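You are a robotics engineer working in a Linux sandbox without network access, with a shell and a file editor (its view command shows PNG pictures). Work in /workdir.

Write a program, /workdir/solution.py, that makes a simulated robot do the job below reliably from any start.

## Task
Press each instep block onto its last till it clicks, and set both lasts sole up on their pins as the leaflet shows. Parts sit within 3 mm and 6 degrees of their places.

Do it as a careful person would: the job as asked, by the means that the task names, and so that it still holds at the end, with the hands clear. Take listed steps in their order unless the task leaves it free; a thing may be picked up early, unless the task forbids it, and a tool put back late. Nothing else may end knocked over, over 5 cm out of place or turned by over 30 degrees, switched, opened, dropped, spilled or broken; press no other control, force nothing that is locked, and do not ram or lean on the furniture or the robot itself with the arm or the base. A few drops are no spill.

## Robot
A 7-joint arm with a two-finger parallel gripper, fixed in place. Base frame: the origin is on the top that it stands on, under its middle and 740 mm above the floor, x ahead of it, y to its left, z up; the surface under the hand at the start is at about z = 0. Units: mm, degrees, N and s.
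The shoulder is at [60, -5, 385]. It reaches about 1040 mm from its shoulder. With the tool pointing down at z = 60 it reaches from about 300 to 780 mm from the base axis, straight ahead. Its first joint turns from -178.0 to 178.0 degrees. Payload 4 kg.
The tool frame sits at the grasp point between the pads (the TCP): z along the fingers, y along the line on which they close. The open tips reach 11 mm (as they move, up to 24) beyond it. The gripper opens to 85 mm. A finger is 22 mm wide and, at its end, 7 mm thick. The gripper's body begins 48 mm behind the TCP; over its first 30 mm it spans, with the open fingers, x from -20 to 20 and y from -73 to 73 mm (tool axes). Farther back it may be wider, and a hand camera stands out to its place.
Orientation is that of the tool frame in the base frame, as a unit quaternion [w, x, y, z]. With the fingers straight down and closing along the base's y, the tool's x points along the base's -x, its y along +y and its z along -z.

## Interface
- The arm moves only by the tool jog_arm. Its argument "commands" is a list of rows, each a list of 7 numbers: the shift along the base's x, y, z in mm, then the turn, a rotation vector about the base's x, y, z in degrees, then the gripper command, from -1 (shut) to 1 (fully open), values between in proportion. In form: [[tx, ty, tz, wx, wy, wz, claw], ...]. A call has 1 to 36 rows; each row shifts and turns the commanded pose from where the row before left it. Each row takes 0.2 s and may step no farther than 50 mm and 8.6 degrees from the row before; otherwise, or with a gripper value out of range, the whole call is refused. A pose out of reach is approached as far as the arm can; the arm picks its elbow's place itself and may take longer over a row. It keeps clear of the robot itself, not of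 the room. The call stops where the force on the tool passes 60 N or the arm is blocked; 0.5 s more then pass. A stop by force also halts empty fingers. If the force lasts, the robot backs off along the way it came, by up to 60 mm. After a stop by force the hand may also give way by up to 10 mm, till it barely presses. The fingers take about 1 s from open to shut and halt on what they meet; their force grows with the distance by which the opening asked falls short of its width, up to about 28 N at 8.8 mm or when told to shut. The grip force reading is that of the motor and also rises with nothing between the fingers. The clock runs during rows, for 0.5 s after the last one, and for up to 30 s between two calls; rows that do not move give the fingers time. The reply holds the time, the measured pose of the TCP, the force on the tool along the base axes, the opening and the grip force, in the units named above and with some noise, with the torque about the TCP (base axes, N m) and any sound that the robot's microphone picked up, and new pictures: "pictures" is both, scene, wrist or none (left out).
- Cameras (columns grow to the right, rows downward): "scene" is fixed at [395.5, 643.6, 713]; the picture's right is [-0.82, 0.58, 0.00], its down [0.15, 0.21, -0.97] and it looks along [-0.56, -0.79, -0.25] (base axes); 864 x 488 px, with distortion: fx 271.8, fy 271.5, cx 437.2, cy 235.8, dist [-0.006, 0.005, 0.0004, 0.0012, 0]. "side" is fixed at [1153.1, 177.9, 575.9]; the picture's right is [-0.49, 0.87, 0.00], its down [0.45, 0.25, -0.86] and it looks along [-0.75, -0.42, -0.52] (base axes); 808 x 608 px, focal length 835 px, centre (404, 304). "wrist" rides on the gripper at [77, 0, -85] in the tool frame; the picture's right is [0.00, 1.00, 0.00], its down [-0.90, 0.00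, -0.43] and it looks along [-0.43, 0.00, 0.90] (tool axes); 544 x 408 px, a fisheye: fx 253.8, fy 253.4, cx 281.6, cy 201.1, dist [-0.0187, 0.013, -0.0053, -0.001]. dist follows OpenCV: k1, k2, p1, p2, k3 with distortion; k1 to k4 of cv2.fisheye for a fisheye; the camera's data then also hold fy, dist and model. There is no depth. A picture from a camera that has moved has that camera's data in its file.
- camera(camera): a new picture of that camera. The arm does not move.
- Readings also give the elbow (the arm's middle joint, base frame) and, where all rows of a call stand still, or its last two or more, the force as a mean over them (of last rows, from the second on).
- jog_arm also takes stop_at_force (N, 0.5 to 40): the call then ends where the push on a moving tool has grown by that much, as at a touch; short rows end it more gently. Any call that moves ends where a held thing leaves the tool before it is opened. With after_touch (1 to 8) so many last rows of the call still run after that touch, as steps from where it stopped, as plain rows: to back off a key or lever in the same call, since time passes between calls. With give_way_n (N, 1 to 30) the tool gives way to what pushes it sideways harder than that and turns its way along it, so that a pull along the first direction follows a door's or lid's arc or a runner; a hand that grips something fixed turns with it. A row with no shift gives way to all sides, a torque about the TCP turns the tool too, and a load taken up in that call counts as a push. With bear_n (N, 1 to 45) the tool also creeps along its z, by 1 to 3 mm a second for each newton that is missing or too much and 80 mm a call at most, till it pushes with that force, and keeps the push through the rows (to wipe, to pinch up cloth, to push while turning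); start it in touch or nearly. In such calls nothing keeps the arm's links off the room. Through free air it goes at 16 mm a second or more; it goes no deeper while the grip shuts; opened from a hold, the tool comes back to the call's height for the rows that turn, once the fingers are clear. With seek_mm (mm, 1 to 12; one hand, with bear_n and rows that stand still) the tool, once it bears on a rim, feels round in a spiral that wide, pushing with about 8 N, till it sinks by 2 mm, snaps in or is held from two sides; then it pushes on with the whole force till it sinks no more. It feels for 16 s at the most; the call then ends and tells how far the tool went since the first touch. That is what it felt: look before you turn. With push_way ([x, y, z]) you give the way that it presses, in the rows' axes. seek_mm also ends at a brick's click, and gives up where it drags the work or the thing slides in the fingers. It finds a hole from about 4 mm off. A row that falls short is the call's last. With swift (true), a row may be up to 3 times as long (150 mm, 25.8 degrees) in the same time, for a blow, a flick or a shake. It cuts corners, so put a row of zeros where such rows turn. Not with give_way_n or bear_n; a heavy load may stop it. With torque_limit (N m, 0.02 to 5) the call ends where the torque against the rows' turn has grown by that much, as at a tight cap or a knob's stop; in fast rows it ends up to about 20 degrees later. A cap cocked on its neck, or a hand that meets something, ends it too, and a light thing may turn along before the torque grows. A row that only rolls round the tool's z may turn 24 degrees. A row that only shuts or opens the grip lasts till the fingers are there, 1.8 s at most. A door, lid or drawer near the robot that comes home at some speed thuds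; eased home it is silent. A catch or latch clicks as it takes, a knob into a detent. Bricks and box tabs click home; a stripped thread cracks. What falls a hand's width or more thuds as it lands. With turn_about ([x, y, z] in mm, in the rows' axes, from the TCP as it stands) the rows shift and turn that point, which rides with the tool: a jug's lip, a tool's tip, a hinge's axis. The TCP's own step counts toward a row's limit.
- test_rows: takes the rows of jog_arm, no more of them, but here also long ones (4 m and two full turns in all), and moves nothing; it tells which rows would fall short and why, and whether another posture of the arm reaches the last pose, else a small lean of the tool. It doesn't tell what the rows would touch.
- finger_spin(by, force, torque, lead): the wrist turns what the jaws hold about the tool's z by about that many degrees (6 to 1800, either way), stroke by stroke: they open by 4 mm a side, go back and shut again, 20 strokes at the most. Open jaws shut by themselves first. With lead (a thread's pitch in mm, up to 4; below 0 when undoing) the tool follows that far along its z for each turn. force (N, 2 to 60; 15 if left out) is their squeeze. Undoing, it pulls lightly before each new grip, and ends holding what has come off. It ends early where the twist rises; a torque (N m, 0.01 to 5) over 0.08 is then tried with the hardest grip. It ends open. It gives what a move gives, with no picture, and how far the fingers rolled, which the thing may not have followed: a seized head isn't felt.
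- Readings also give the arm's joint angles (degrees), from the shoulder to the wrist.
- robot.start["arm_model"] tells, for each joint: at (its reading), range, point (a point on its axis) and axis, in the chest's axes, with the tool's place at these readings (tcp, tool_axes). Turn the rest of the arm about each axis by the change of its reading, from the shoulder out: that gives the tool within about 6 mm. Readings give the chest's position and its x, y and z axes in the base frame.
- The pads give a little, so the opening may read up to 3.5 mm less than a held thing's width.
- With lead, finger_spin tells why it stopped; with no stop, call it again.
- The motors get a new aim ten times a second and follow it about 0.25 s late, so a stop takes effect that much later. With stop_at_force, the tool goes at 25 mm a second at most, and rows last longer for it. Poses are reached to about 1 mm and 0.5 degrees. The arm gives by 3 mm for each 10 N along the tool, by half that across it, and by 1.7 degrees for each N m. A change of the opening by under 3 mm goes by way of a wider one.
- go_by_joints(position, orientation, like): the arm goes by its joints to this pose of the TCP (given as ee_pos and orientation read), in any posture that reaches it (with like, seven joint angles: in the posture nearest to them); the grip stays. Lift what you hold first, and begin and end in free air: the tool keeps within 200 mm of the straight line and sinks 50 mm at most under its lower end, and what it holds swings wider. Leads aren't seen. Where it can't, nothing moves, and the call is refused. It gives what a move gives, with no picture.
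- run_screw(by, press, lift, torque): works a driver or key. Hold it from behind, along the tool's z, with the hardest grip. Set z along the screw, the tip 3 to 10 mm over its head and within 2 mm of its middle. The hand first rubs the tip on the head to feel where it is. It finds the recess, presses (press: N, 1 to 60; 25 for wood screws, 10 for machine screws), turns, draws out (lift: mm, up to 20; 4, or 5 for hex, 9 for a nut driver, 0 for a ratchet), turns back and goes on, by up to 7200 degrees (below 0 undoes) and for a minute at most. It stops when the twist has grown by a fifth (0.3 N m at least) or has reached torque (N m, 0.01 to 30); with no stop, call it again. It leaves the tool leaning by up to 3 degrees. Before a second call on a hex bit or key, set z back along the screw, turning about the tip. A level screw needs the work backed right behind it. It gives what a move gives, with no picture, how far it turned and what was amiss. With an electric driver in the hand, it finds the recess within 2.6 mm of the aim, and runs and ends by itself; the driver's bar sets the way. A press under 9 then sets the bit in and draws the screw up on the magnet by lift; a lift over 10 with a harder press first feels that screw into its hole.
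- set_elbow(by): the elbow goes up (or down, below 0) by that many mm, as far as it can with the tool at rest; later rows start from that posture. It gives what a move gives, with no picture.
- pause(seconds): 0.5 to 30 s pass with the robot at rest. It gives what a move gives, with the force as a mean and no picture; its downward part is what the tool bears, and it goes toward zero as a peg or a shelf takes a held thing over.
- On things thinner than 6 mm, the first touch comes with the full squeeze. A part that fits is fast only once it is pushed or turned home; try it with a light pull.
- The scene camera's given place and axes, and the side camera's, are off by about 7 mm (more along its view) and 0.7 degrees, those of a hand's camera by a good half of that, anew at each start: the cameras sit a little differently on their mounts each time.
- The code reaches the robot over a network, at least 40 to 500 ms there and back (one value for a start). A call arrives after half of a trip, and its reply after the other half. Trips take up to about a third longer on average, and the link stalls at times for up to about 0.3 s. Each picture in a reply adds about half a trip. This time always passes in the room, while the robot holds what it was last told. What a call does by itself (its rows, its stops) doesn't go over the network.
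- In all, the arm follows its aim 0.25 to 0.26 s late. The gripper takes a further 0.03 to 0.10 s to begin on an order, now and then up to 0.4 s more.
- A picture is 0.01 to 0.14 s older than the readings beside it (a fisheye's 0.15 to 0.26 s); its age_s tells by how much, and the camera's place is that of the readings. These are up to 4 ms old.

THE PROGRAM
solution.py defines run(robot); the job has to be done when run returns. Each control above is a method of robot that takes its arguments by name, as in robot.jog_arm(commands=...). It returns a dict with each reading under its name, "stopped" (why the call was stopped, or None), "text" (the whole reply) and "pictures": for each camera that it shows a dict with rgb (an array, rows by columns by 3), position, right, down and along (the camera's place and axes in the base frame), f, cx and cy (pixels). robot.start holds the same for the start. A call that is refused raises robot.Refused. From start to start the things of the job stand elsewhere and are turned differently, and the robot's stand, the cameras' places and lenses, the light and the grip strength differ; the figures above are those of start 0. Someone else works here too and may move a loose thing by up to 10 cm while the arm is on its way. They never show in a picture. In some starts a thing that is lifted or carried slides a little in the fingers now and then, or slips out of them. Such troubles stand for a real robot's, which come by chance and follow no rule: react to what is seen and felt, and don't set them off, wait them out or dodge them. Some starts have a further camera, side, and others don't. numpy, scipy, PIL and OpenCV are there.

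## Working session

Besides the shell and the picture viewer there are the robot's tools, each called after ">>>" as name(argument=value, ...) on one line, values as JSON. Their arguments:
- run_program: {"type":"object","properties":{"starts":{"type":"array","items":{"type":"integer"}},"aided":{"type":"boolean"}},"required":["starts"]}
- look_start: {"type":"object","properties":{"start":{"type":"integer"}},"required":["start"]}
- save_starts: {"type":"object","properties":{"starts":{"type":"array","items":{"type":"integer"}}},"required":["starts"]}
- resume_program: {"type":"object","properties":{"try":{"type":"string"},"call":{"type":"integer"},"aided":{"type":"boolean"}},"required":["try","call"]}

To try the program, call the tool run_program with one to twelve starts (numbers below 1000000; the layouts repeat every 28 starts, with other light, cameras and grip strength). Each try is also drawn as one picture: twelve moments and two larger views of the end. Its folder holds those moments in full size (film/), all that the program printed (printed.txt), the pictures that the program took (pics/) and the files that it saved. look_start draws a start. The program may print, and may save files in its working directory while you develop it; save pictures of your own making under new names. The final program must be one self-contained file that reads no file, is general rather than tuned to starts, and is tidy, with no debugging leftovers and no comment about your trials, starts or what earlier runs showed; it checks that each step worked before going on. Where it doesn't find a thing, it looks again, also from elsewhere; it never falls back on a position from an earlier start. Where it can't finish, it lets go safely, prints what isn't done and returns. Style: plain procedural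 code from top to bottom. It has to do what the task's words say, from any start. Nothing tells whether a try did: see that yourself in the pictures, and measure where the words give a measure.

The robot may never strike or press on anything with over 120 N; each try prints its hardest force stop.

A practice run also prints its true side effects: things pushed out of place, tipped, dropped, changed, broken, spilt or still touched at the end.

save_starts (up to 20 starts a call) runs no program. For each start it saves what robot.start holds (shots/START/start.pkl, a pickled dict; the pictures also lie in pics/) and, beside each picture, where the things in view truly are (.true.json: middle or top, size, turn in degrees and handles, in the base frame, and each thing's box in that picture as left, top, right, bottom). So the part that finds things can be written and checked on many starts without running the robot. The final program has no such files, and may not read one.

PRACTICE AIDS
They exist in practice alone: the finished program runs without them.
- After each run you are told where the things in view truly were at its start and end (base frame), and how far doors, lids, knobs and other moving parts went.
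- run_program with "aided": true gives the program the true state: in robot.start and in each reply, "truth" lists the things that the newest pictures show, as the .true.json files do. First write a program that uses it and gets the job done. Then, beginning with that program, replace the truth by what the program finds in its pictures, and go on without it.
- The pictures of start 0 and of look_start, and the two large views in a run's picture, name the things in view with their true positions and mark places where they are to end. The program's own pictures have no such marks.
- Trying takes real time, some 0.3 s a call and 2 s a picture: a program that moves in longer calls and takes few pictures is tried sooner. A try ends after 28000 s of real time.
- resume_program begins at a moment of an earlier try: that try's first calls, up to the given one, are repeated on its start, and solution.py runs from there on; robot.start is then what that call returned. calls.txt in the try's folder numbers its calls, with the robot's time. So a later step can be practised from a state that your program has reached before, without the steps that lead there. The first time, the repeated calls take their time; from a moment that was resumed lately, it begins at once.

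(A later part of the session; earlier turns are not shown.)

```bash
cd /workdir; cat src/c_vision.py
```

```text
# ---------------------------------------------------------------- pictures

# Leeway of a fit: shifts along and turns about x, y and z.
LYING_FLAT = np.array([30, 30, 0.05, 0.02, 0.02, 30])
LYING_ANYHOW = np.array([30, 30, 3, 12, 12, 30])
IN_HAND = np.array([6, 1, 6, 2, 8, 3])
ON_PIN = np.array([3, 3, 0.3, 0.5, 2, 20])


def colour_masks(rgb):
    hue, saturation, value = cv2.split(cv2.cvtColor(cv2.GaussianBlur(rgb, (0, 0), 0.7), cv2.COLOR_RGB2HSV))
    masks = {name: (abs(wrap(hue - mid)) < width) & (saturation > low) & (saturation <= high) & (value > dark)
             for name, (mid, width, low, high, dark) in COLOURS.items()}
    masks["slate"] |= masks["grey"]
    return value, masks


def white_balance(picture):
    """Channel gains that give the wooden bench its usual tint."""
    rgb = np.asarray(picture["rgb"], np.float32)
    gains = np.ones(3, np.float32)
    for _ in range(3):
        wood = rgb[colour_masks(rgb * gains)[1]["wood"]] + 1
        if len(wood) > 3000:
            gains = np.float32(WOOD_TINT / np.median(wood / wood[:, 1:2], axis=0))
    return gains


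def make_view(picture, position, gains):
    """A hand-camera picture with its pose, a mask and a contrast map for each colour, and where fingers blind it."""
    u, _, vt = np.linalg.svd(np.array([picture["right"], picture["down"], picture["along"]], float).T)
    pose = shift(*position)
    pose[:3, :3] = u @ vt
    rgb = np.asarray(picture["rgb"], np.float32) * gains
    r, g, b = cv2.split(rgb)
    maps = {"green": np.minimum(g - r, g - b), "yellow": np.minimum(r, g) - b, "blue": b - r, "slate": b - r}
    value, masks = colour_masks(rgb)
    dark = (value < 0.35 * np.percentile(value, 70)) & ~masks["green"] & ~masks["blue"]
    blind = cv2.dilate(cv2.morphologyEx(np.uint8(dark), cv2.MORPH_OPEN, np.ones((13, 13))), np.ones((9, 9))) > 0
    return SimpleNamespace(rgb=rgb, pose=pose, maps=maps, masks=masks, value=value, blind=blind,
                           focal=np.array([picture["f"], picture["fy"]]),
                           centre=np.array([picture["cx"], picture["cy"]]), dist=picture["dist"])


def lens_gain(view, angle):
    return 1 + angle ** 2 * np.polyval(view.dist[::-1], angle ** 2)


def project(view, mount, points):
    """Pixels of base-frame points; mount is the camera's offset from its nominal place."""
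    camera = view.pose @ mount
    local = (points - camera[:3, 3]) @ camera[:3, :3]
    radius = np.hypot(local[..., 0], local[..., 1]) + 1e-9
    angle = np.minimum(np.arctan2(radius, local[..., 2]), 1.6)
    return view.centre + view.focal * local[..., :2] * (angle * lens_gain(view, angle) / radius)[..., None]


def at_height(view, mount, pixels, height):
    """Where the rays through pixels meet a level plane; rays that miss it end far away."""
    flat = (np.asarray(pixels, float) - view.centre) / view.focal
    angle = radius = norm(flat)[..., None] + 1e-9
    for _ in range(5):
        angle = radius / lens_gain(view, angle)
    camera = view.pose @ mount
    rays = np.concatenate([flat / radius * np.sin(angle), np.cos(angle)], axis=-1) @ camera[:3, :3].T
    return camera[:3, 3] + rays * (height - camera[Z, 3]) / np.minimum(rays[..., Z:], -0.01)


def sample(image, pixels):
    pixels = pixels.astype(np.float32)
    return cv2.remap(np.asarray(image, np.float32), pixels[..., 0], pixels[..., 1], cv2.INTER_LINEAR)


def draw_shape(view, mount, shape, pose):
    """Paint a shape's convex pieces from far to near, each with its colour's number, and list their hulls."""
    pixels = project(view, mount, place(pose, shape.points))
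    sight = place(inverse(pose), (view.pose @ mount)[:3, 3]) - shape.middles
    distance = norm(sight)
    is_label = shape.facing != 0
    canvas, hulls = np.zeros(view.value.shape, np.uint8), {}
    for k in np.argsort(1e4 * is_label - distance):
        if is_label[k] and sight[k, Z] * shape.facing[k] < 0.2 * distance[k]:
            continue
        colour, index = shape.pieces[k]
        hull = index[cv2.convexHull(pixels[index].astype(np.float32), returnPoints=False)[:, 0]]
        cv2.fillConvexPoly(canvas, np.round(pixels[hull] * 16).astype(np.int32), PAINT[colour], shift=4)
        hulls.setdefault(colour, []).append(hull)
    return canvas, hulls, pixels


def outline(view, mount, shape, pose):
    """For each colour, points of the shape on that colour's visible outline, their pixels and their normals."""
    canvas, hulls, pixels = draw_shape(view, mount, shape, pose)
    for colour in sorted(hulls.keys() & view.maps.keys()):
        first = np.concatenate(hulls[colour])
        second = np.concatenate([np.roll(hull, -1) for hull in hulls[colour]])
        side = pixels[second] - pixels[first]
        count = np.clip(np.round(norm(side) / 4), 1, 30).astype(int) * (norm(side) > 0.7)
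        if not count.any():
            continue
        edge = np.repeat(np.arange(len(first)), count)
        share = np.concatenate([(np.arange(n) + 0.5) / n for n in count if n])[:, None]
        points = shape.points[first[edge]] * (1 - share) + shape.points[second[edge]] * share
        at = project(view, mount, place(pose, points))
        normal = side[edge][:, ::-1] * [1, -1] / norm(side[edge])[:, None]
        inside, outside = sample(canvas == PAINT[colour], np.array([at - 2 * normal, at + 1.6 * normal]))
        keep = (inside > 0.5) & (outside < 0.3) & (at > 4).all(axis=1) & (at < np.flip(canvas.shape) - 5).all(axis=1)
        keep &= sample(view.blind, at[None])[0] < 0.5
        if keep.any():
            yield colour, points[keep], at[keep], normal[keep]


def find_edges(view, colour, at, normal, reach):
    """Offset along each normal to the nearest place where the colour ends, and whether there is one."""
    steps = np.arange(-reach - 3, reach + 3.1, 0.5)
    line = at[:, None] + normal[:, None] * steps[:, None]
    level, inside, bright = (sample(image, line) for image in (view.maps[colour], view.masks[colour], view.value))
    drop = (level[:, 4:-8] + level[:, 5:-7] - level[:, 7:-5] - level[:, 8:-4]) / 2
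    ends = (inside[:, :-12] + inside[:, 2:-10] > 0.9) & (inside[:, 12:] < 0.5) & (drop > 4)
    ends &= bright[:, 12:] > np.maximum(0.3 * bright[:, :-12], 25)     # not a finger or a printed letter
    ends[:, 1:-1] &= (drop[:, 1:-1] >= drop[:, :-2]) & (drop[:, 1:-1] > drop[:, 2:])
    ends[:, [0, -1]] = False
    merit = np.where(ends, drop / (1 + 3 * (steps[6:-6] / reach) ** 2), 0)
    best = np.clip(merit.argmax(axis=1), 1, merit.shape[1] - 2)
    rows = np.arange(len(at))
    before, peak, after = (drop[rows, best + k] for k in (-1, 0, 1))
    return steps[6:-6][best] + 0.25 * (after - before) / np.maximum(2 * peak - before - after, 1e-3), ends[rows, best]


def solve(errors, step, leeway, scale):
    """One round of robust least squares from step; leeway says how far from zero each unknown may be."""
    base = errors(step)
    slopes = np.array([(errors(step + 0.01 * unit) - base) / 0.01 for unit in np.eye(len(step))])
    change = np.zeros(len(step))
    for spread in scale * np.array([6, 3, 2, 1, 1, 1]):
        weighted = slopes / (1 + ((base + change @ slopes) / spread) ** 2)
        change = -np.linalg.solve(weighted @ slopes.T + np.diag(leeway ** -2.0), weighted @ base + step / leeway ** 2)
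    return step + change


def fit(views, mount, shape, pose, leeway, reaches=(9, 5, 3, 2), axes=np.eye(4)):
    """Move a shape till its outline lies on the pictures' edges; gives the pose and the share that does."""
    pivot = axes.copy()
    pivot[:3, 3] = place(pose, shape.middle)
    local = inverse(pivot) @ pose

    def errors(step):
        moved = pivot @ nudge(step) @ local
        return np.concatenate([((project(view, mount, place(moved, points)) - edge) * normal).sum(axis=1)
                               for view, points, edge, normal in matches])

    step = np.zeros(6)
    for reach in reaches:
        matches, total = [], 0
        for view in views:
            for colour, points, at, normal in outline(view, mount, shape, pivot @ nudge(step) @ local):
                offset, found = find_edges(view, colour, at, normal, reach)
                matches.append((view, points[found], (at + normal * offset[:, None])[found], normal[found]))
                total += len(at)
        if sum(len(match[1]) for match in matches) < 10:
            return pose, 0.0
        step = solve(errors, step, leeway, reach / 5)
    return pivot @ nudge(step) @ local, (abs(errors(step)) < 0.9).sum() / total


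def centroid(mask):
    moments = cv2.moments(mask, binaryImage=True)
    return np.array([moments["m10"], moments["m01"]]) / max(moments["m00"], 1), moments["m00"]


def detect(views, mount, shape, attitudes, mask):
    """For each blob in a mask of the first view, the (pose, support) of the shape that suits all views best."""
    mask = cv2.morphologyEx(np.uint8(mask & ~views[0].blind), cv2.MORPH_OPEN, np.ones((3, 3)))
    count, blobs = cv2.connectedComponents(cv2.morphologyEx(mask, cv2.MORPH_CLOSE, np.ones((5, 5))))
    for number in range(1, count):
        blob = np.uint8(blobs == number)
        centre, area = centroid(blob)
        if area < 90 or norm(at_height(views[0], mount, centre, 20) - views[0].pose[:3, 3]) > 800:
            continue
        guesses = [guess for rest in attitudes for guess in guess_poses(views[0], mount, shape, rest, blob)]
        fits = [fit(views[:1], mount, shape, pose, LYING_ANYHOW) for overlap, pose in guesses if overlap > 0.5]
        fits = [fit(views, mount, shape, pose, LYING_ANYHOW) for pose, support in fits if support > 0.5]
        if fits:
            pose, support = max(fits, key=lambda item: item[1])
            flat = shift(*place(pose, shape.middle)[:2]) @ turn(Z, bearing(pose[:, X])) @ resting(shape, (0, 0, -1))
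            upright = fit(views, mount, shape, flat, LYING_FLAT) if pose[Z, Z] > 0.98 else (None, 0)
            yield upright if upright[1] > max(support - 0.1, 0.5) else (pose, support)


def guess_poses(view, mount, shape, rest, blob):
    """Centre the shape on a blob at every turn; gives (overlap, pose) for the turns that beat their neighbours."""
    centre, area = centroid(blob)
    height = np.percentile(place(rest, shape.points)[:, Z], 45)
    spot = at_height(view, mount, centre, height)
    guesses = []
    for yaw in range(0, 360, 15):
        pose = shift(*spot[:2]) @ turn(Z, yaw) @ rest
        canvas = draw_shape(view, mount, shape, pose)[0]
        drawn, size = centroid(canvas)
        if not 0.3 < area / max(size, 1) < 2.5:
            return []
        moved = cv2.warpAffine(canvas, np.c_[np.eye(2), centre - drawn], blob.shape[::-1], flags=cv2.INTER_NEAREST)
        common = np.count_nonzero(moved * blob)
        guesses.append((common / (area + size - common), shift(*(spot - at_height(view, mount, drawn, height))) @ pose))
    return [guess for k, guess in enumerate(guesses) if guess[0] >= max(guesses[k - 1][0], guesses[k - 23][0])]


def wood_grain(view, mount, points):
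    """The bench's grain at a grid of points, and where a patch of it can be used."""
    pixels = project(view, mount, points)
    shade = sample(np.log(view.rgb.sum(axis=2) + 10), pixels)
    usable = sample(cv2.blur(view.masks["wood"].astype(np.float32), (5, 5)), pixels) > 0.7
    usable &= norm(points - view.pose[:3, 3]) < 1.9 * view.pose[Z, 3]
    return (cv2.GaussianBlur(shade, (0, 0), 1) - cv2.GaussianBlur(shade, (0, 0), 5),
            cv2.erode(usable.astype(np.uint8), np.ones((41, 41)), borderValue=0))


def match_patch(first, second, row, column, reach, half=14):
    """How far a patch of one grain picture lies off in another, and how sharply each way; or None."""
    wide = half + reach
    if min(row, column) < wide or max(row, column) + wide >= len(first):
        return None
    scores = cv2.matchTemplate(second[row - wide:row + wide + 1, column - wide:column + wide + 1],
                               first[row - half:row + half + 1, column - half:column + half + 1], cv2.TM_CCOEFF_NORMED)
    _, best, _, (u, v) = cv2.minMaxLoc(scores)
    if best < 0.6 or min(u, v) == 0 or max(u, v) == 2 * reach:
        return None
    near = scores[v - 1:v + 2, u - 1:u + 2]
    twist = (near[0, 2] + near[2, 0] - near[0, 0] - near[2, 2]) / 4
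    curve = np.array([[2 * best - near[1, 0] - near[1, 2], twist], [twist, 2 * best - near[0, 1] - near[2, 1]]])
    if np.linalg.eigvalsh(curve)[0] < 0.003:
        return None
    fraction = np.linalg.solve(curve, [near[1, 2] - near[1, 0], near[2, 1] - near[0, 1]]) / 2
    return np.array([u, v]) - reach + fraction, np.linalg.cholesky(10 * curve)


def calibrate(views, centre):
    """The camera's offset from its nominal place at which the wood's grain coincides in all views."""
    span = np.arange(-220.0, 220)
    points = np.dstack([*np.meshgrid(span + centre[X], span + centre[Y]), np.zeros((len(span), len(span)))])

    def errors(step):
        return np.concatenate([np.einsum("ni,nij->nj", (at_height(a, nudge(step), here, 0)
                                                        - at_height(b, nudge(step), there, 0))[:, :2], sharp).ravel()
                               for a, b, here, there, sharp in matches])

    step = np.zeros(6)
    for reach in (18, 5, 3):
        mount, matches = nudge(step), []
        grains = [(view, *wood_grain(view, mount, points)) for view in views]
        for (a, first, usable_a), (b, second, usable_b) in combinations(grains, 2):
            patches = [(points[row, column], match_patch(first, second, row, column, reach))
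                       for row, column in 20 * np.argwhere((usable_a & usable_b)[::20, ::20])]
            patches = [(point, point + [*match[0], 0], match[1]) for point, match in patches if match]
            if patches:
                here, there, sharp = map(np.array, zip(*patches))
                matches.append((a, b, project(a, mount, here), project(b, mount, there), sharp))
        if sum(len(match[2]) for match in matches) < 60:
            return None
        step = solve(errors, step, np.array([10, 10, 10, 1, 1, 1.0]), 0.3)
    return nudge(step)
```

```bash
cd /workdir; cat src/d_arm.py src/e_moves.py
```

```text
# ---------------------------------------------------------------- the arm and the room round it

cell = SimpleNamespace()        # what is known of the robot and the bench; filled in by set_up

DOWN = turn(Y, 180)             # the tool pointing straight down
CAMERA = shift(76.9, 0, -84.6) @ turn(Y, -25.4)     # in the tool's frame, z along its view
JOINTS = [(Z, 1), (Y, 1), (Z, -1), (Y, 1), (Z, -1), (Y, 1), (Z, -1)]
MESH, SPAN = 5, 1150            # cell size and half width of the maps of the bench
GRID = np.dstack([*np.mgrid[-SPAN:SPAN + 1:MESH, -SPAN:SPAN + 1:MESH][::-1], np.zeros((2 * SPAN // MESH + 1,) * 2)])
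NO_LOAD = np.zeros((0, 3))
CLEARANCE = 30                  # kept under the hand and its load on the way


def lattice(*ranges):
    return np.array(list(product(*(np.linspace(low, high, (high - low) // 30 + 2) for low, high in ranges))))


def make_hand():
    """Points on the open fingers, the gripper's body and what is bolted to it, in the tool's frame."""
    finger = np.r_[lattice((-11, 11), (24, 48), (-20, 19)), lattice((-14, 14), (40, 62), (-48, -25)),
                   lattice((-20, 20), (0, 71), (-78, -48))]
    return np.concatenate([finger, finger * [1, -1, 1], *(circle(0, 0, z, 46) for z in range(-290, -80, 40)),
                           lattice((55, 100), (-20, 20), (-120, -75)), lattice((-55, -40), (-25, 25), (-110, -65)),
                           lattice((50, 75), (-45, 45), (-160, -125))])


HAND = make_hand()
# The robot's own plate, column and camera mast.
FOOT = make_shape([("metal", lattice((-95, 125), (-125, 210), (100, 100)), 0), ("metal", circle(60, 0, 450, 65), 0),
                   ("metal", circle(-55, 165, 1100, 35), 0)])


def joint_frames(postures):
    """Frames of the seven joints and of the tool, for an array of postures."""
    frames, frame = [], shift(*cell.shoulder)
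    for k, (axis, sense) in enumerate(JOINTS):
        frame = frame @ turn(axis, sense * postures[..., k])
        frames.append(frame)
        if axis == Y:
            frame = frame @ shift(z=cell.links[k // 2])
    return np.stack([*frames, frame @ turn(Z, 180)], axis=-3)


def postures_for(pose):
    """Postures that reach a pose, with the elbow swung to either side and the wrist bent either way."""
    upper, fore, hand = cell.links
    wrist = place(pose, [0, 0, -hand]) - cell.shoulder
    reach = norm(wrist)
    if not 200 < reach < upper + fore - 1:
        return np.zeros((0, 7))
    ahead = wrist / reach
    aside = np.cross(ahead, [0, 0, 1]) / norm(ahead[:2])
    along = (upper ** 2 - fore ** 2 + reach ** 2) / (2 * reach)
    swing = np.radians(np.arange(-70, 71, 10))[:, None]
    elbow = along * ahead + np.sqrt(upper ** 2 - along ** 2) * (np.cos(swing) * np.cross(aside, ahead)
                                                                + np.sin(swing) * aside)
    postures, frame = np.zeros((len(swing), 7)), np.eye(3)
    for k, link in ((0, elbow), (2, wrist - elbow), (4, pose[:3, Z])):
        x, y, z = (link[..., None, :] @ frame)[..., 0, :].T
        heading, bend = np.degrees([np.arctan2(y, x), np.arctan2(np.hypot(x, y), z)])
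        postures[:, k], postures[:, k + 1] = JOINTS[k][1] * heading, bend
        frame = frame @ (turn(Z, heading) @ turn(Y, bend))[:, :3, :3]
    postures[:, 6] = -bearing((-pose[:3, X] @ frame).T)
    return wrap(np.r_[postures, postures * [1, 1, 1, 1, 1, -1, 1] + [0, 0, 0, 0, 180, 0, 180]])


def present_posture():
    return np.array(cell.reading["joint angles"], float)


def follow(postures, poses):
    """The postures passed when the arm is jogged through poses, always by the least joint motion."""
    track = []
    for pose in poses:
        for _ in range(2):
            frames = joint_frames(postures)
            axes = np.stack([sense * frames[:, k, :3, axis] for k, (axis, sense) in enumerate(JOINTS)], axis=1)
            slopes = np.dstack([np.radians(np.cross(axes, frames[:, 7:, :3, 3] - frames[:, :7, :3, 3])), axes])
            square = slopes.transpose(0, 2, 1) @ slopes + 1e-4 * np.eye(6)
            postures = postures + (slopes @ np.linalg.solve(square, step_between(frames[:, 7], pose)[..., None]))[..., 0]
        track.append(postures)
    return np.array(track)


def in_between(poses, stride, degrees):
    """Poses along the straight lines through the given ones, no farther apart than stride and degrees."""
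    filled = [poses[0]]
    for first, second in zip(poses, poses[1:]):
        step = step_between(first, second)
        count = int(max(norm(step[:3]) / stride, norm(step[3:]) / degrees)) + 1
        filled += [shift(*first[:3, 3]) @ nudge(step * k / count) @ shift(*-first[:3, 3]) @ first
                   for k in range(1, count + 1)]
    return np.array(filled)


def squares(points):
    return np.clip(np.round((points[..., :2] + SPAN) / MESH).astype(np.int32), 0, len(GRID) - 1)


def read_map(chart, points):
    index = squares(points)
    return chart[index[..., Y], index[..., X]]


def disc(radius):
    return cv2.getStructuringElement(cv2.MORPH_ELLIPSE, (2 * round(radius / MESH) + 1,) * 2)


def height_map(shape, pose):
    heights, points = np.zeros(GRID.shape[:2], np.float32), place(pose, shape.points)
    for _, index in sorted(shape.pieces, key=lambda piece: points[piece[1], Z].max()):
        cv2.fillConvexPoly(heights, cv2.convexHull(squares(points[index])), max(float(points[index, Z].max()), 1))
    return heights


def note_footprint(shape, pose):
    """Mark the bench under a known thing, so that it is not taken for a strange one."""
    cell.wood |= cv2.dilate(height_map(shape, pose), disc(20)) > 0


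def bench_map():
    """The bench, 790 deep from the wall and as long as the wood round the stand; and the wall behind the leaflet."""
    local = place(inverse(cell.stand), GRID)
    depth = place(inverse(cell.stand) @ cell.leaflet, [115, 0, 0])[X] - local[..., X]
    strip = (depth > 0) & (depth < 790)
    patches = cv2.connectedComponents(np.uint8(strip & cell.wood & (depth < 500)))[1]
    right, left = np.percentile(local[patches == read_map(patches, cell.stand[:3, 3]), Y], [0.3, 99.7])
    return strip & (local[..., Y] > right) & (local[..., Y] < left), depth <= 0


def distance_inside(area):
    return MESH * cv2.distanceTransform(np.uint8(area), cv2.DIST_L2, 5)


def map_room(*ignored):
    """Maps of the bench.

    tight, wide and arm: heights of what is in the way, widened for the hand at work, under way and for the arm.
    space: distance to the nearest thing or edge. toll: how bad a place it is for a part to fall.
    """
    heights = height_map(FOOT, np.eye(4))
    safe = heights == 0
    if cell.leaflet is not None:
        bench, wall = bench_map()
        strange = cv2.morphologyEx(np.uint8(bench & ~cell.wood), cv2.MORPH_OPEN, disc(15))
        heights = np.max([heights, 130 * strange, np.float32(2000) * wall, height_map(LEAFLET, cell.leaflet)], axis=0)
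        safe = bench & (heights == 0)
        heights = np.maximum(heights, height_map(STAND, cell.stand))
    for part in cell.parts:
        if part.pose is not None and all(part is not other for other in (cell.held, *ignored)):
            heights = np.maximum(heights, height_map(part.shape, part.pose))
    tight, wide, arm = (cv2.dilate(heights, disc(radius)) for radius in (7, 25, 70))
    space = distance_inside(safe & (heights == 0))
    toll = (1 + 6 * np.maximum(1 - space / 100, 0) + 20 * np.maximum(1 - distance_inside(safe) / 200, 0) ** 2
            + np.maximum(abs(norm(GRID[..., :2] - cell.shoulder[:2]) - 500) - 170, 0) / 6)
    return SimpleNamespace(tight=tight, wide=wide, arm=arm, space=space, toll=toll)


def carried(poses, points):
    """Where points are that ride on each of the poses."""
    return points @ np.swapaxes(poses[..., :3, :3], -1, -2) + poses[..., None, :3, 3]


def headroom(chart, poses, points):
    """Height above a map of each of the points, which ride on each of the poses."""
    moved = carried(poses, points)
    return moved[..., Z] - read_map(chart, moved)


def arm_headroom(room, frames):
    shoulder, elbow, wrist = (frames[..., k:k + 1, :3, 3] for k in (1, 3, 5))
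    shares = np.linspace(0, 1, 6)[:, None]
    points = np.concatenate([elbow + (shoulder - elbow) * shares / 2, elbow + (wrist - elbow) * shares], axis=-2)
    return points[..., Z] - 60 - read_map(room.arm, points)


def raised(room, pose, load):
    """The pose, lifted till the hand and its load are well clear of everything."""
    return shift(z=np.clip(CLEARANCE - headroom(room.wide, pose, np.r_[HAND, load]).min(), 0, 400)) @ pose


def strains(room, postures, path):
    """How hard it is to jog along a path from each of the postures; infinite where the arm cannot."""
    track = follow(postures, path)
    frames, moves = joint_frames(track), abs(np.diff(track, axis=0))
    margins = (cell.swing - abs(track - cell.middle)).min(axis=0)
    usable = (margins.min(axis=1) > 6) & (arm_headroom(room, frames).min(axis=(0, 2)) > 0)
    usable &= (norm(frames[:, :, 7, :3, 3] - path[:, None, :3, 3]).max(axis=0) < 3) & (moves.max(axis=(0, 2)) < 35)
    return np.where(usable, (np.maximum(30 - margins, 0) ** 2).sum(axis=1) / 10 + moves.sum(axis=(0, 2)) / 20, np.inf)


def plan_stroke(room, poses, load):
    """How hard it is for the arm to jog through poses, and the best posture for the first; or None."""
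    points = np.r_[HAND, load]
    if headroom(room.tight, np.array(poses), points).min() < -1 or not len(postures_for(poses[-1])):
        return None
    entry, leave = raised(room, poses[0], load), raised(room, poses[-1], load)
    path, postures = in_between([entry, *poses, leave], 50, 12), postures_for(entry)
    postures = postures[(abs(postures - cell.middle) < cell.swing - 6).all(axis=1)]
    if not len(postures) or headroom(room.tight, path, points).min() < -1:
        return None
    if headroom(room.wide, np.array([entry, leave]), points).min() < CLEARANCE - 1:
        return None
    strain = (strains(room, postures, path) + abs(postures[:, 2]) / 8
              + abs(postures - present_posture()).sum(axis=1) / 15)
    if strain.min() == np.inf:
        return None
    return strain.min(), follow(postures[[strain.argmin()]], in_between([entry, poses[0]], 50, 12))[-1, 0]


def way_across(room, start, goal, shares):
    """Points at shares of a way that keeps, as far as it can, over bare wood and within easy reach."""
    bends = np.array(list(product(np.linspace(-0.6, 0.6, 25), np.linspace(-0.3, 0.3, 13))))
    aside = bends @ np.sin(np.outer([np.pi, 2 * np.pi], shares))
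    ways = start + np.outer(shares, goal - start) + aside[..., None] * np.cross([0, 0, 1], goal - start)
    return ways[(norm(np.diff(ways, axis=1)) * read_map(room.toll, ways[:, 1:])).sum(axis=1).argmin()]


def level_way(room, goal, long_way):
    """Poses that take the held part to a goal, low and level; what tilting it needs is done at one end."""
    start = tool_pose()
    spin = goal @ inverse(start)
    yaw = bearing([spin[X, X] + spin[Y, Y], spin[Y, X] - spin[X, Y]])
    tilt = step_between(start, turn(Z, -yaw) @ goal) * [0, 0, 0, 1, 1, 1]
    yaw -= long_way * np.copysign(360, yaw)
    moving, tilting = int(max(norm(goal[:3, 3] - start[:3, 3]) / 20, abs(yaw) / 6.5)) + 2, int(norm(tilt) / 6.5) + 1
    steps = np.arange(moving + tilting + 1)
    tilt_first = abs((start @ inverse(cell.grip))[Z, X]) > 0.7      # the part is on end
    along = np.clip((steps - tilting * tilt_first) / moving, 0, 1)
    tilted = np.clip((steps - moving * (not tilt_first)) / tilting, 0, 1)
    poses = turn(Z, yaw * along) @ np.array([nudge(tilt * share) for share in tilted]) @ start
    poses[:, :3, 3] = way_across(room, start[:3, 3], goal[:3, 3], along)
    heights = poses[:, Z, 3] + CLEARANCE - headroom(room.wide, poses, np.r_[HAND, load_points()]).min(axis=1)
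    heights[[0, -1]] = np.maximum(heights[[0, -1]], poses[[0, -1], Z, 3])
    poses[:, Z, 3] = np.minimum((heights - 12 * abs(steps - steps[:, None])).max(axis=1), 900)
    return poses


def plan_carry(room, poses):
    """A level way to the first of the poses, after which the arm can jog on through the others; or None."""
    for long_way in (False, True):
        way = level_way(room, poses[0], long_way)
        path = in_between([tool_pose(), *way[::2], *poses, shift(z=30) @ poses[-1]], 60, 15)
        strain = strains(room, present_posture()[None], path)[0]
        if strain < np.inf:
            return strain, way
    return None


def choose(room, options, load=NO_LOAD, enough=8):
    """A plan for the best of the options (cost, strokes, tag), a stroke being poses to jog through; or None.

    The plan holds the tag, the first pose, the posture for it and, if a part is held, a level way there if any.
    """
    found, whole_room = [], cell.held and map_room()
    for cost, strokes, tag in sorted(options, key=lambda option: option[0]):
        plans = list(takewhile(bool, (plan_stroke(room, poses, load) for poses in strokes)))
        if len(plans) < len(strokes):
            continue
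        carry = cell.held and plan_carry(whole_room, strokes[0])
        strain, way = carry or (plans[0][0] + 500 * bool(cell.held), None)
        found.append(SimpleNamespace(cost=cost + strain + sum(plan[0] for plan in plans[1:]), tag=tag,
                                     pose=strokes[0][0], posture=plans[0][1], way=way))
        if len(found) >= enough * (4 if cell.held and all(plan.way is None for plan in found) else 1):
            break
    return min(found, key=lambda plan: plan.cost, default=None)


def joint_line(postures, degrees):
    """Postures along the straight lines through the given ones, without the first."""
    return np.concatenate([np.linspace(a, b, int(abs(b - a).max() / degrees) + 2)[1:]
                           for a, b in zip(postures, postures[1:])])


def route_cost(room, postures, load):
    """Length of a route, weighted for carrying a load high or away from bare wood, and its count of clashes."""
    line = joint_line(postures, 3)
    frames = joint_frames(line)
    tools = frames[:, 7]
    clashes = (headroom(room.wide, tools, np.r_[HAND, load]) < 15).sum() + (arm_headroom(room, frames) < -10).sum()
    way = norm(np.diff(tools[:, :3, 3], axis=0)) + 2 * norm(np.diff(line, axis=0))
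    if len(load):
        way *= 1 + (tools[1:, Z, 3] / 200) ** 2 + read_map(room.toll, tools[1:, :3, 3]) / 3
    return way.sum() + (clashes > 0) * (1e5 + 100 * clashes), clashes


def find_route(room, start, goal, load):
    """Postures that lead from start to goal: the straight line in joint angles, bent where that pays."""
    route = np.linspace(start, goal, 4)
    straight = route_cost(room, route, load)
    lifted = [np.array([start, start - back, goal - back, goal]) for back in np.outer([12, 25, 40, 60], np.eye(7)[1])]
    route = min([route, *lifted], key=lambda route: route_cost(room, route, load)) if straight[1] else route
    cost, clashes = route_cost(room, route, load)
    random = np.random.default_rng(0)
    for spread in [30, 12, 5] * 150 * bool(straight[1] or len(load)):
        change = spread * (random.random(7) < 0.4) * (random.normal(size=7) + random.normal(size=(2, 7)) / 2)
        bent = np.clip(route[1:3] + change, cell.middle - cell.swing + 8, cell.middle + cell.swing - 8)
        trial = np.array([start, *bent, goal])
        score = route_cost(room, trial, load)
        if score[0] < cost:
            route, (cost, clashes) = trial, score
    if clashes:
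        raise Trouble("no free way for the arm")
    return route if cost < 0.8 * straight[0] else np.array([start, goal])


# ---------------------------------------------------------------- moving and looking

def lose(part, near):
    part.pose, part.astray = shift(*near[:2]) @ resting(part.shape, part.rests[0]), True


def command(control, **arguments):
    """Use one of the robot's controls, and notice if a held part has gone or has come apart."""
    try:
        cell.reading = getattr(cell.robot, control)(**arguments)
    except cell.robot.Refused as refusal:
        raise Refusal(f"a move was refused: {refusal}") from None
    part, gap, here = cell.held, cell.reading["finger_gap"], cell.reading["ee_pos"]
    if part and part.shape is part.pair.whole and heard("pop"):
        part.pair.stage, part.shape = APART, part.pair.bare
        lose(part, here)
        lose(part.pair.block, here)
        cell.held = None if gap < 33 else part.pair.block if gap < 52 else part
        raise Trouble(f"the {part.pair.block.name} popped off its last")
    if part and gap < 33:
        cell.held = None
        lose(part, here)
        raise Trouble(f"the {part.name} slipped out of the fingers")
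    return cell.reading


def heard(sound):
    return any(line.startswith("heard") and sound in line for line in cell.reading["text"].splitlines())


def tool_pose():
    pose = shift(*cell.reading["ee_pos"])
    pose[:3, :3] = Rotation.from_quat(np.roll(cell.reading["orientation"], -1)).as_matrix()
    return pose


def load_points():
    return place(inverse(cell.grip), cell.held.shape.points[::5]) if cell.held else NO_LOAD


def still_rows(count):
    return [[0, 0, 0, 0, 0, 0, cell.claw]] * count


def jog(poses, stride=25, rest=2, **options):
    """Jog along straight lines through poses; tells whether something stopped the tool."""
    path = in_between([tool_pose(), *poses], stride, 7)
    rows = [[*step_between(a, b).tolist(), cell.claw] for a, b in zip(path, path[1:])] + still_rows(rest)
    return any(command("jog_arm", commands=rows[k:k + 36], **options)["stopped"] for k in range(0, len(rows), 36))


def glide(poses, stride=25, **options):
    """Jog through free air."""
    if jog(poses, stride, **options):
        raise Trouble(f"the hand was stopped: {cell.reading['stopped']}")


def settle_at(pose, stride=25, **options):
    """Jog to a pose and take out what is left of the error."""
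    glide([pose], stride, **options)
    for _ in range(3):
        if is_near(tool_pose(), pose, 0.8, 0.5) or norm(cell.reading["ft_force"]) > 10:
            break
        glide([pose])
    if not is_near(tool_pose(), pose, 3, 3):
        raise Trouble("the hand fell short of its place")


def feel_down(depth, force):
    """Lower the tool slowly by up to depth; tells whether it met that force."""
    return jog([shift(z=-depth) @ tool_pose()], 2, 0, stop_at_force=force)


def set_fingers(opening):
    cell.claw = float(np.clip(opening / 42.5 - 1, -1, 1))
    command("jog_arm", commands=still_rows(7))


def lift_clear(room):
    clear = raised(room, tool_pose(), load_points())
    if clear[Z, 3] > tool_pose()[Z, 3] + 8:
        glide([clear], 15)


def swing_to(start, goal):
    """Go by the joints from one posture to another; a move that the robot refuses is made in two halves."""
    tool = joint_frames(goal)[7]
    orientation = np.roll(Rotation.from_matrix(tool[:3, :3]).as_quat(), 1)
    try:
        command("go_by_joints", position=tool[:3, 3].tolist(), orientation=orientation.tolist(), like=goal.tolist())
    except Refusal:
        if abs(goal - start).max() < 8:
            raise
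        swing_to(start, (start + goal) / 2)
        swing_to((start + goal) / 2, goal)
    if cell.reading["stopped"]:
        raise Trouble(f"the arm was stopped: {cell.reading['stopped']}")


def go_to(plan):
    """Go to a plan's first pose: by its level way, or else up, over by the joints and down."""
    if plan.way is not None:
        trace("level", len(plan.way), plan.way[:, Z, 3].max())
        glide([*plan.way, plan.pose])
        return
    cell.held and trace("BY JOINTS")
    room, load = map_room(), load_points()
    lift_clear(room)
    entry = raised(room, plan.pose, load)
    start = follow(present_posture()[None], [tool_pose()])[-1, 0]
    goal = follow(plan.posture[None], in_between([plan.pose, entry], 50, 12))[-1, 0]
    stages = [start, *joint_line(find_route(room, start, goal, load), 50)]
    for first, second in zip(stages, stages[1:]):
        swing_to(first, second)
    if entry[Z, 3] > plan.pose[Z, 3] + 3:
        glide([plan.pose], 15)


def note_wood(view):
    near = norm(GRID - view.pose[:3, 3]) < 2.4 * view.pose[Z, 3]
    cell.wood |= near & (sample(view.masks["wood"], project(view, cell.mount, GRID)) > 0.9)


def look():
    """Take a picture with the hand at rest."""
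    picture = command("jog_arm", commands=still_rows(2), pictures="wrist")["pictures"]["wrist"]
    view = make_view(picture, (tool_pose() @ CAMERA)[:3, 3], cell.gains)
    note_wood(view)
    return view


def look_at(target, distance, side=None, slant=-10):
    """Look down at a point; side is the bearing that the hand should have, if that matters."""
    options = []
    for yaw, lean in product(range(0, 360, 30), (-55, -45, -30, -10, 15, 35)):
        pose = shift(*target) @ turn(Z, yaw) @ DOWN @ turn(Y, lean) @ shift(z=-distance) @ inverse(CAMERA)
        options.append((3 * abs(lean - slant) + (0 if side is None else 3 * abs(wrap(yaw - side))), [[pose]], None))
    plan = choose(map_room(), options, enough=16)
    if not plan:
        raise Trouble("no place to look from")
    go_to(plan)
    return look()
```

```bash
cd /workdir; cat src/f_find.py src/g_handle.py
```

```text
# ---------------------------------------------------------------- finding things

def blob_centres(mask):
    _, _, stats, centres = cv2.connectedComponentsWithStats(np.uint8(mask))
    return centres[1:][stats[1:, cv2.CC_STAT_AREA] >= 8]


def find_stand(views):
    """The stand's pose, guessed from a yellow and a blue label the right way apart; or None."""
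    found = [(None, 0.6)]
    for view in views:
        labels = [at_height(view, cell.mount, blob_centres(view.masks[colour]), PLATE) for colour in ("yellow", "blue")]
        for left, right in product(*labels):
            if abs(norm(left - right) - 2 * PIN[1]) < 18 and norm(left - view.pose[:3, 3]) < 800:
                guess = shift(*(left + right)[:2] / 2) @ turn(Z, bearing(left - right) - 90) @ shift(x=28)
                found.append(fit([view], cell.mount, STAND, guess, LYING_FLAT))
    return max(found, key=lambda item: item[1])[0]


def find_leaflet(views):
    """The pose behind the stand at which the leaflet's foot and sides part bright paper from wood; or None."""
    def rim(margin):
        foot = [[-95 + margin, y, max(1.8 * margin, 0)] for y in np.linspace(-190, 190, 12)]
        return np.array(foot + [[-95 + 150 * t, side * (212 - 1.5 * margin), 265 * t]
                                for side in (-1, 1) for t in np.linspace(0.05, 0.5, 6)])

    poses = np.array([cell.stand @ shift(x, y) @ turn(Z, yaw) for x in range(200, 480, 7)
                      for y in range(-240, 241, 10) for yaw in (-6, -3, 0, 3, 6)])
    paper, beside = carried(poses, rim(5)), carried(poses, rim(-5))
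    contrast = 0
    for view in views:
        inside, outside = project(view, cell.mount, paper), project(view, cell.mount, beside)
        level = np.log(view.rgb.min(axis=2) + 20)
        step = np.clip(sample(level, inside) - sample(level, outside), 0, 0.35) / 0.35
        contrast = np.maximum(contrast, step * sample(view.masks["wood"], outside))
    scores = contrast.mean(axis=1)
    return poses[scores.argmax()] if scores.max() > 0.7 else None


def look_round():
    """Draw the hand in high above the bench and turn about the base till the stand and the leaflet are seen."""
    views = [look()]
    heading = bearing(tool_pose()[:3, 3] - cell.shoulder)
    for roll in np.array([-90, 90]) * np.sign(cell.reading["joint angles"][6] + 1e-3):
        for sweep in (0, 45, -45, 90, -90):
            pose = shift(*cell.shoulder[:2]) @ turn(Z, heading + sweep) @ shift(310, 0, 430) @ turn(Z, roll) @ DOWN
            plan = choose(map_room(), [(0, [[pose]], None)])
            if plan:
                go_to(plan)
                views.append(look())
                cell.stand = find_stand(views)
                cell.leaflet = None if cell.stand is None else find_leaflet(views)
                if cell.leaflet is not None:
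                    note_footprint(STAND, cell.stand)
                    note_footprint(LEAFLET, cell.leaflet)
                    return views
    raise Trouble("the stand and the leaflet were not found")


def along_bench():
    return [place(cell.stand, [70, y, 0]) for y in (330, -330)]


def survey():
    """Map the bench, learn how the camera sits on the hand, and measure the stand and the parts."""
    views = look_round()
    heading = bearing(cell.stand[:, X])
    for extra in (0, 45):
        for k, target in enumerate(along_bench()):
            views.append(look_at(target, 500, heading + extra + 90 + 180 * k))
            for side, distance, lean in ((90, 300, -30), (0, 370, 15)):
                views.append(look_at(cell.stand[:3, 3], distance, heading + extra + side + 180 * k, lean))
        mount = calibrate(views, cell.stand[:3, 3])
        pose, support = (None, 0) if mount is None else fit(views, mount, STAND, cell.stand, LYING_FLAT, (14, 7, 3, 2))
        if support > 0.5:
            break
    else:
        raise Trouble("the stand could not be measured")
    cell.mount, cell.stand = mount, pose
    leaflet = find_leaflet(views)
    cell.leaflet = cell.leaflet if leaflet is None else leaflet
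    for part in cell.parts:
        find_part(part, views[::-1], part.rests[:1])


def blinded(view, part):
    """The view without the pixels of the leaflet and of what could hide the part or be taken for it."""
    things = [(LEAFLET, cell.leaflet)]
    things += [(other.shape, tool_pose() @ inverse(cell.grip) if other is cell.held else other.pose)
               for other in cell.parts if other is not part and not other.astray
               and (other is cell.held or other.colour == part.colour)]
    covered = np.max([draw_shape(view, cell.mount, shape, pose)[0] for shape, pose in things], axis=0)
    return SimpleNamespace(**{**vars(view), "blind": view.blind | (cv2.dilate(covered, np.ones((7, 7))) > 0)})


def due(view, shape, pose, colour):
    """The pixels in which a shape should show a colour."""
    return (draw_shape(view, cell.mount, shape, pose)[0] == PAINT[colour]) & ~view.blind


def colour_share(views, shape, pose, painted, seen):
    """Of the pixels in which a shape should show the colour painted, the share that have the colour seen."""
    pixels = np.concatenate([view.masks[seen][due(view, shape, pose, painted)] for view in views])
    return pixels.sum() / (len(pixels) + 10)


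def is_genuine(part, views, pose):
    """Whether a fitted pose is on the bench, is filled by the part's colour and does not bear the other pair's."""
    own, other = part.pair.colour, {"yellow": "blue", "blue": "yellow"}[part.pair.colour]
    return (read_map(cv2.dilate(np.uint8(bench_map()[0]), disc(100)), place(pose, part.shape.middle))
            and colour_share(views, part.shape, pose, part.colour, part.colour) > 0.6
            and colour_share(views, part.shape, pose, own, own) >= colour_share(views, part.shape, pose, own, other))


def find_part(part, views, rests, floors=(0,)):
    """Find a part anywhere in the views, resting at one of the heights; tells whether it was there."""
    views, best, found = [blinded(view, part) for view in views], 0.6, None
    for floor, (k, view) in product(floors, enumerate(views)):
        mask = view.masks[part.colour] | view.masks[part.pair.colour]
        attitudes = [shift(z=floor) @ resting(part.shape, down) for down in rests]
        for pose, support in detect([view, *views[:k], *views[k + 1:]], cell.mount, part.shape, attitudes, mask):
            trace("cand", part, pose, support)
            if support > best and is_genuine(part, views, pose):
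                best, found = support, pose
        if best > 0.75:
            break
    if found is not None:
        part.pose, part.astray = found, False
        note_footprint(part.shape, found)
    return found is not None


def check_block(pair, views):
    """Make sure that a joined last still has its block; tells whether the views show enough to be sure."""
    pose, colour = pair.last.pose, pair.colour
    pixels = np.concatenate([view.masks[colour][due(view, pair.whole, pose, colour) & ~due(view, pair.bare, pose, colour)]
                             for view in (blinded(view, pair.last) for view in views)])
    trace("block", colour, pair.stage, len(pixels), pixels.sum() / (len(pixels) + 1e-9))
    if pair.stage >= JOINED and len(pixels) > 200 and pixels.mean() < 0.2:
        pair.stage, pair.last.shape = APART, pair.bare
        lose(pair.block, middle_of(pair.last))
        raise Trouble(f"the {pair.block.name} has come off its last")
    return len(pixels) > 200


def on_pin(pair, skew=0, sag=0):
    """The pose of a last on its pin, turned by skew from its place and with its toe hanging down by sag."""
    hole = np.multiply(HOLE, [1, pair.hand, 1])
    rim = cell.stand @ shift(PIN[0], pair.hand * PIN[1], COLLAR_TOP) @ turn(Z, skew) @ shift(x=COLLAR)
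    return rim @ turn(Y, sag) @ shift(x=-COLLAR) @ turn(X, 180) @ shift(*-hole)


def skew_on_pin(pair, views):
    """By how much a last on its pin is turned from its place; None if it is not seen there."""
    views = [blinded(view, pair.last) for view in views]
    fits = []
    for skew in (0, -10, 10, -22, 22, -35, 35, -50, 50):
        guess = on_pin(pair, skew, SAG)
        fits.append(fit(views, cell.mount, pair.last.shape, guess, ON_PIN, (12, 6, 3, 2, 2), guess))
        if fits[-1][1] > 0.75:
            break
    pose, support = max(fits, key=lambda item: item[1])
    skew = wrap(bearing(pose[:, X]) - bearing(cell.stand[:, X]))
    trace("check", pair.last, pose, support, skew, step_between(on_pin(pair, skew, SAG), pose))
    return skew if support > 0.6 and is_near(on_pin(pair, skew, SAG), pose, 6, 10) else None


def search(part):
    """Look for a part from two sides at a time: where it was last seen, then all along the bench."""
    places = [] if part.pose is None else [(middle_of(part), 300), (middle_of(part), 420)]
    places += [(target, 480) for target in (cell.stand[:3, 3], *along_bench())] * 2
    for k, (target, distance) in enumerate(places):
        side = bearing(tool_pose()[:, X]) + 180 + 60 * (k > 0)
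        try:
            views = [look_at(target, distance, side + 90 * n, slant) for n, slant in enumerate((-30, 15))]
        except Trouble:
            continue
        if part is part.pair.last and part.pair.stage >= JOINED and skew_on_pin(part.pair, views) is not None:
            part.pose, part.astray, part.pair.stage = on_pin(part.pair), False, MOUNTED
            raise Trouble(f"the {part.name} has dropped onto its pin")
        if find_part(part, views, part.rests, (0, PLATE, SEAT)):
            if part is part.pair.last:
                check_block(part.pair, views)
            return
    raise Trouble(f"the {part.name} was not found")


def track(part, view):
    """Measure a part again in a close view; it must still be about where it was."""
    views = [blinded(view, part)]
    leeway = LYING_FLAT if is_upright(part, part.pose) else LYING_ANYHOW
    pose, support = fit(views, cell.mount, part.shape, part.pose, leeway, (16, 8, 4, 2, 2))
    trace("track", part, pose, support)
    if support < 0.45 or not is_near(part.pose, pose, 15, 12) or not is_genuine(part, views, pose):
        part.astray = True
        raise Trouble(f"the {part.name} is no longer where it was")
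    part.pose = pose
    if part.shape is part.pair.whole:
        check_block(part.pair, [view])


def overlap(view, part, pose):
    """Pixels that have the colours which a part in that pose would show, less those that lack its main colour."""
    canvas = draw_shape(view, cell.mount, part.shape, pose)[0] * ~view.blind
    main, second = (view.masks[colour][canvas == PAINT[colour]] for colour in (part.colour, part.pair.colour))
    return float(2 * main.sum() - len(main) + second.sum())


def measure_grip(view, *other_guesses):
    """Measure how the held part really sits in the fingers; tells whether that could be seen."""
    part, tool = cell.held, tool_pose()

    def refine(guess):
        return fit([view], cell.mount, part.shape, guess, IN_HAND, (16, 8, 4, 3, 2), tool)

    fits = [refine(tool @ inverse(grip)) for grip in (cell.grip, *other_guesses)]
    if max(support for _, support in fits) < 0.6:
        slides = [tool @ inverse(cell.grip @ shift(x, 0, z) @ turn(Y, tilt))
                  for x, z, tilt in product(range(-16, 17, 8), range(-40, 9, 8), range(-48, 49, 8))]
        fits += map(refine, sorted(slides, key=lambda pose: overlap(view, part, pose))[-6:])
    pose, support = max(fits, key=lambda item: item[1] * overlap(view, part, item[0]) ** 3)
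    seen = support > 0.33 and colour_share([view], part.shape, pose, part.colour, part.colour) > 0.7
    trace("grip", part, pose, support, step_between(cell.grip, inverse(pose) @ tool), len(fits), seen)
    cell.grip, part.astray = inverse(pose) @ tool if seen else cell.grip, not seen
    return seen


def grip_has_held(view, *other_guesses):
    """Measure the grip; tells whether the part sits about as it did."""
    before = cell.grip
    if not measure_grip(view, *other_guesses):
        raise Trouble(f"the {cell.held.name} cannot be made out in the fingers")
    return is_near(before, cell.grip, 16, 20)


# ---------------------------------------------------------------- picking up and putting down

def grip_at(x, z, lean, roll=0):
    """A grip across a part: the tool's pose in the part's frame, pointing down and by lean towards the toe."""
    return shift(x, 0, z) @ turn(Y, 180 - lean) @ turn(Z, roll)


def pick_stroke(tool):
    return [tool @ shift(z=-95), tool, shift(z=35) @ tool]


def put_stroke(tool):
    return [shift(z=35) @ tool, tool, tool @ shift(z=-80)]


def picks(pose, grips):
    return [[pick_stroke(pose @ grip)] for grip in grips]


def aim_at(part, grip, slew):
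    """The tool's pose for a grip; with slew it comes askew by that angle and the closing fingers turn the part."""
    tool = part.pose @ grip
    return shift(*tool[:3, 3]) @ turn(Z, slew) @ shift(*-tool[:3, 3]) @ tool


def plan_pick(part, grips):
    """A plan for the best of the grips, each (cost, grip, slew); or None."""
    return choose(map_room(part), [(cost, [pick_stroke(aim_at(part, grip, slew))], (grip, slew))
                                   for cost, grip, slew in grips], enough=4)


def close_on(part, grip):
    set_fingers(0)
    trace("gap", cell.reading["finger_gap"])
    if not 35 < cell.reading["finger_gap"] < 73:
        raise Trouble(f"the fingers missed the {part.name}")
    cell.held, cell.grip, part.astray = part, grip, False


def pick_up(part, plan):
    """Go above a part, measure it afresh, take it and lift it."""
    if not plan:
        raise Trouble(f"the {part.name} cannot be reached")
    grip, slew = plan.tag
    set_fingers(85)
    go_to(plan)
    track(part, look())
    _, tool, lifted = pick_stroke(aim_at(part, grip, slew))
    part.astray = True
    glide([tool @ shift(z=-60)], stop_at_force=10)
    settle_at(tool, 10, stop_at_force=10)
    close_on(part, grip)
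    gap = cell.reading["finger_gap"]
    glide([lifted], 10)
    if slew:
        grip_has_held(look(), inverse(part.pose) @ tool)
    elif abs(cell.reading["finger_gap"] - gap) > 3 and not grip_has_held(look()):
        raise Trouble(f"the {part.name} slid in the fingers")


def lower_onto_bench(pose):
    """Lower the held part to a pose on the bench, feeling its way at the end."""
    tool = pose @ cell.grip
    settle_at(shift(z=6 - min(place(tool, HAND)[:, Z].min(), 0)) @ tool, 10, stop_at_force=10)
    if not feel_down(18, 4):
        raise Trouble(f"the {cell.held.name} did not touch the bench")
    trace("touch", tool_pose()[Z, 3] - tool[Z, 3])
    cell.held.pose, cell.held.astray, cell.held = pose, True, None


def release():
    set_fingers(85)
    glide([tool_pose() @ shift(z=-80)], 8)


def set_down_anyhow():
    """Lower a held part, however it sits in the fingers, onto the nearest bare wood and let it go."""
    if cell.held:
        room, here = map_room(), tool_pose()
        spot = GRID.reshape(-1, 3)[(norm(GRID - here[:3, 3] * [1, 1, 0]) + 60 * np.maximum(room.toll, 5)).argmin()]
        way = in_between([here, shift(*(spot - here[:3, 3])[:2]) @ here], 20, 1)
        lift = 12 + read_map(room.wide, way[:, :3, 3]).max().clip(0, 150)
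        glide([shift(z=lift) @ way[0], shift(z=lift) @ way[-1]], 15)
        feel_down(tool_pose()[Z, 3], 4)
        lose(cell.held, spot)
        cell.held = None
    release()


def put_down(plan):
    part, pose = cell.held, plan.tag
    go_to(plan)
    if not measure_grip(look()):
        set_down_anyhow()
        return
    lower_onto_bench(pose)
    release()
    part.astray = not is_upright(part, pose)


def placements(room, shape, attitude, near, yaws=range(0, 360, 30)):
    """(cost, pose) for a shape in that attitude at the free and handy spots of the bench, the best first."""
    spots = GRID[::8, ::8].reshape(-1, 3)
    reach = norm(spots[:, :2] - cell.shoulder[:2])
    keep = (read_map(room.space, spots) > 45) & (reach > 280) & (reach < 700)
    costs = abs(reach - 480) / 12 + 6 * read_map(room.toll, spots) + norm((spots - near)[:, :2]) / 12
    poses = np.array([shift(*spot) @ turn(Z, yaws) @ attitude for spot in spots[keep]]).reshape(-1, 4, 4)
    free = read_map(room.space, carried(poses, shape.points[::3])).min(axis=1)
    costs = np.repeat(costs[keep], len(yaws)) + np.maximum(70 - free, 0) / 2
    return [(costs[k], poses[k]) for k in np.argsort(costs) if free[k] > 20]


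def plan_put(part, grip, attitude, ways_for=lambda pose: []):
    """A plan to put down a part held in that grip where the work on it can go on; or None."""
    room = map_room(part)
    near = tool_pose()[:3, 3] if cell.held else middle_of(part)
    return choose(room, [(cost, [put_stroke(pose @ grip), *strokes], pose)
                         for cost, pose in placements(room, part.shape, attitude, near)[:1200]
                         for strokes in ways_for(pose) or [[]]], enough=12)


def carrying_grips(part, attitude):
    """(cost, grip, slew) for the grips that clear the part and the bench both as it lies and in that attitude."""
    grips = []
    for (k, hold), lean, roll, offset in product(enumerate(part.holds), range(0, 360, 5), (0, 180), (0, -6, 6)):
        grip = hold @ grip_at(0, 0, lean, roll) @ shift(x=offset)
        tools = [part.pose @ grip, attitude @ grip]
        upright = min(-tool[Z, Z] for tool in tools)
        if upright < 0.45 or abs(tools[0][Z, Y]) > 0.35:
            continue
        local = place(inverse(grip), part.shape.points)
        back = max(0, (np.where(abs(local[:, X]) < 30, -43, -68) - local[:, Z]).max(),
                   *((place(tool, HAND)[:, Z].min() - 2.5) / tool[Z, Z] for tool in tools))
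        if back < 23:
            grips += [(100 * (1 - upright) + 60 * k + 2 * abs(slew) + 2 * abs(offset) + back ** 2 / 15, grip @ shift(z=-back), slew)
                      for slew in (0, -22, 22)]
    return sorted(grips, key=lambda item: item[0])


def move_part(part, grips, attitude, ways_for):
    """Take a part by one of the grips and put it down in that attitude; tells whether a way was found."""
    pick = plan_pick(part, grips)
    put = pick and plan_put(part, pick.tag[0], attitude, ways_for)
    if put:
        pick_up(part, pick)
        put_down(plan_put(part, cell.grip, attitude, ways_for) or put)
    return bool(put)


def rearrange(part, ways_for):
    """Turn a part nearer to upright if it has to be, or else move it as it lies to a handier place."""
    down = nearest_rest(part, part.pose)
    lying, turning_grips = resting(part.shape, down), []
    for release in [] if ways_for(lying) else part.releases:
        attitude = resting(part.shape, release)
        grips = carrying_grips(part, attitude) if release[Z] < down[Z] - 0.1 else []
        trace("turn", part.name, down, release, len(grips))
        if move_part(part, grips, attitude, ways_for):
            return
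        turning_grips += [grip for _, grip, _ in grips[:2]]
    if not move_part(part, carrying_grips(part, lying), lying, lambda pose: ways_for(pose) or picks(pose, turning_grips)):
        part.astray = True
        raise Trouble(f"the {part.name} cannot be moved to a better place")


def make_ready(part, ways_for):
    """See that a part is found and lies so that the arm can work on it.

    ways_for gives, for a pose of the part, lists of strokes of which the arm must manage one; none if it lies wrong.
    """
    for _ in range(6):
        if part.astray:
            search(part)
        if choose(map_room(part), [(0, strokes, None) for strokes in ways_for(part.pose)]):
            return
        rearrange(part, ways_for)
    raise Trouble(f"the {part.name} could not be stood upright within reach")


def let_go():
    """Put a held part down on the bench, and leave the hand open and clear."""
    part = cell.held
    if part and not part.astray and measure_grip(look()):
        attitude = min((resting(part.shape, down) for down in part.rests), key=lambda rest: (rest @ cell.grip)[Z, Z])
        lift = shift(z=max(0, -place(attitude @ cell.grip, HAND)[:, Z].min()))
        plan = plan_put(part, cell.grip, lift @ attitude)
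        if plan:
            put_down(plan)
    if cell.held:
        set_down_anyhow()
    set_fingers(85)
    lift_clear(map_room())
```

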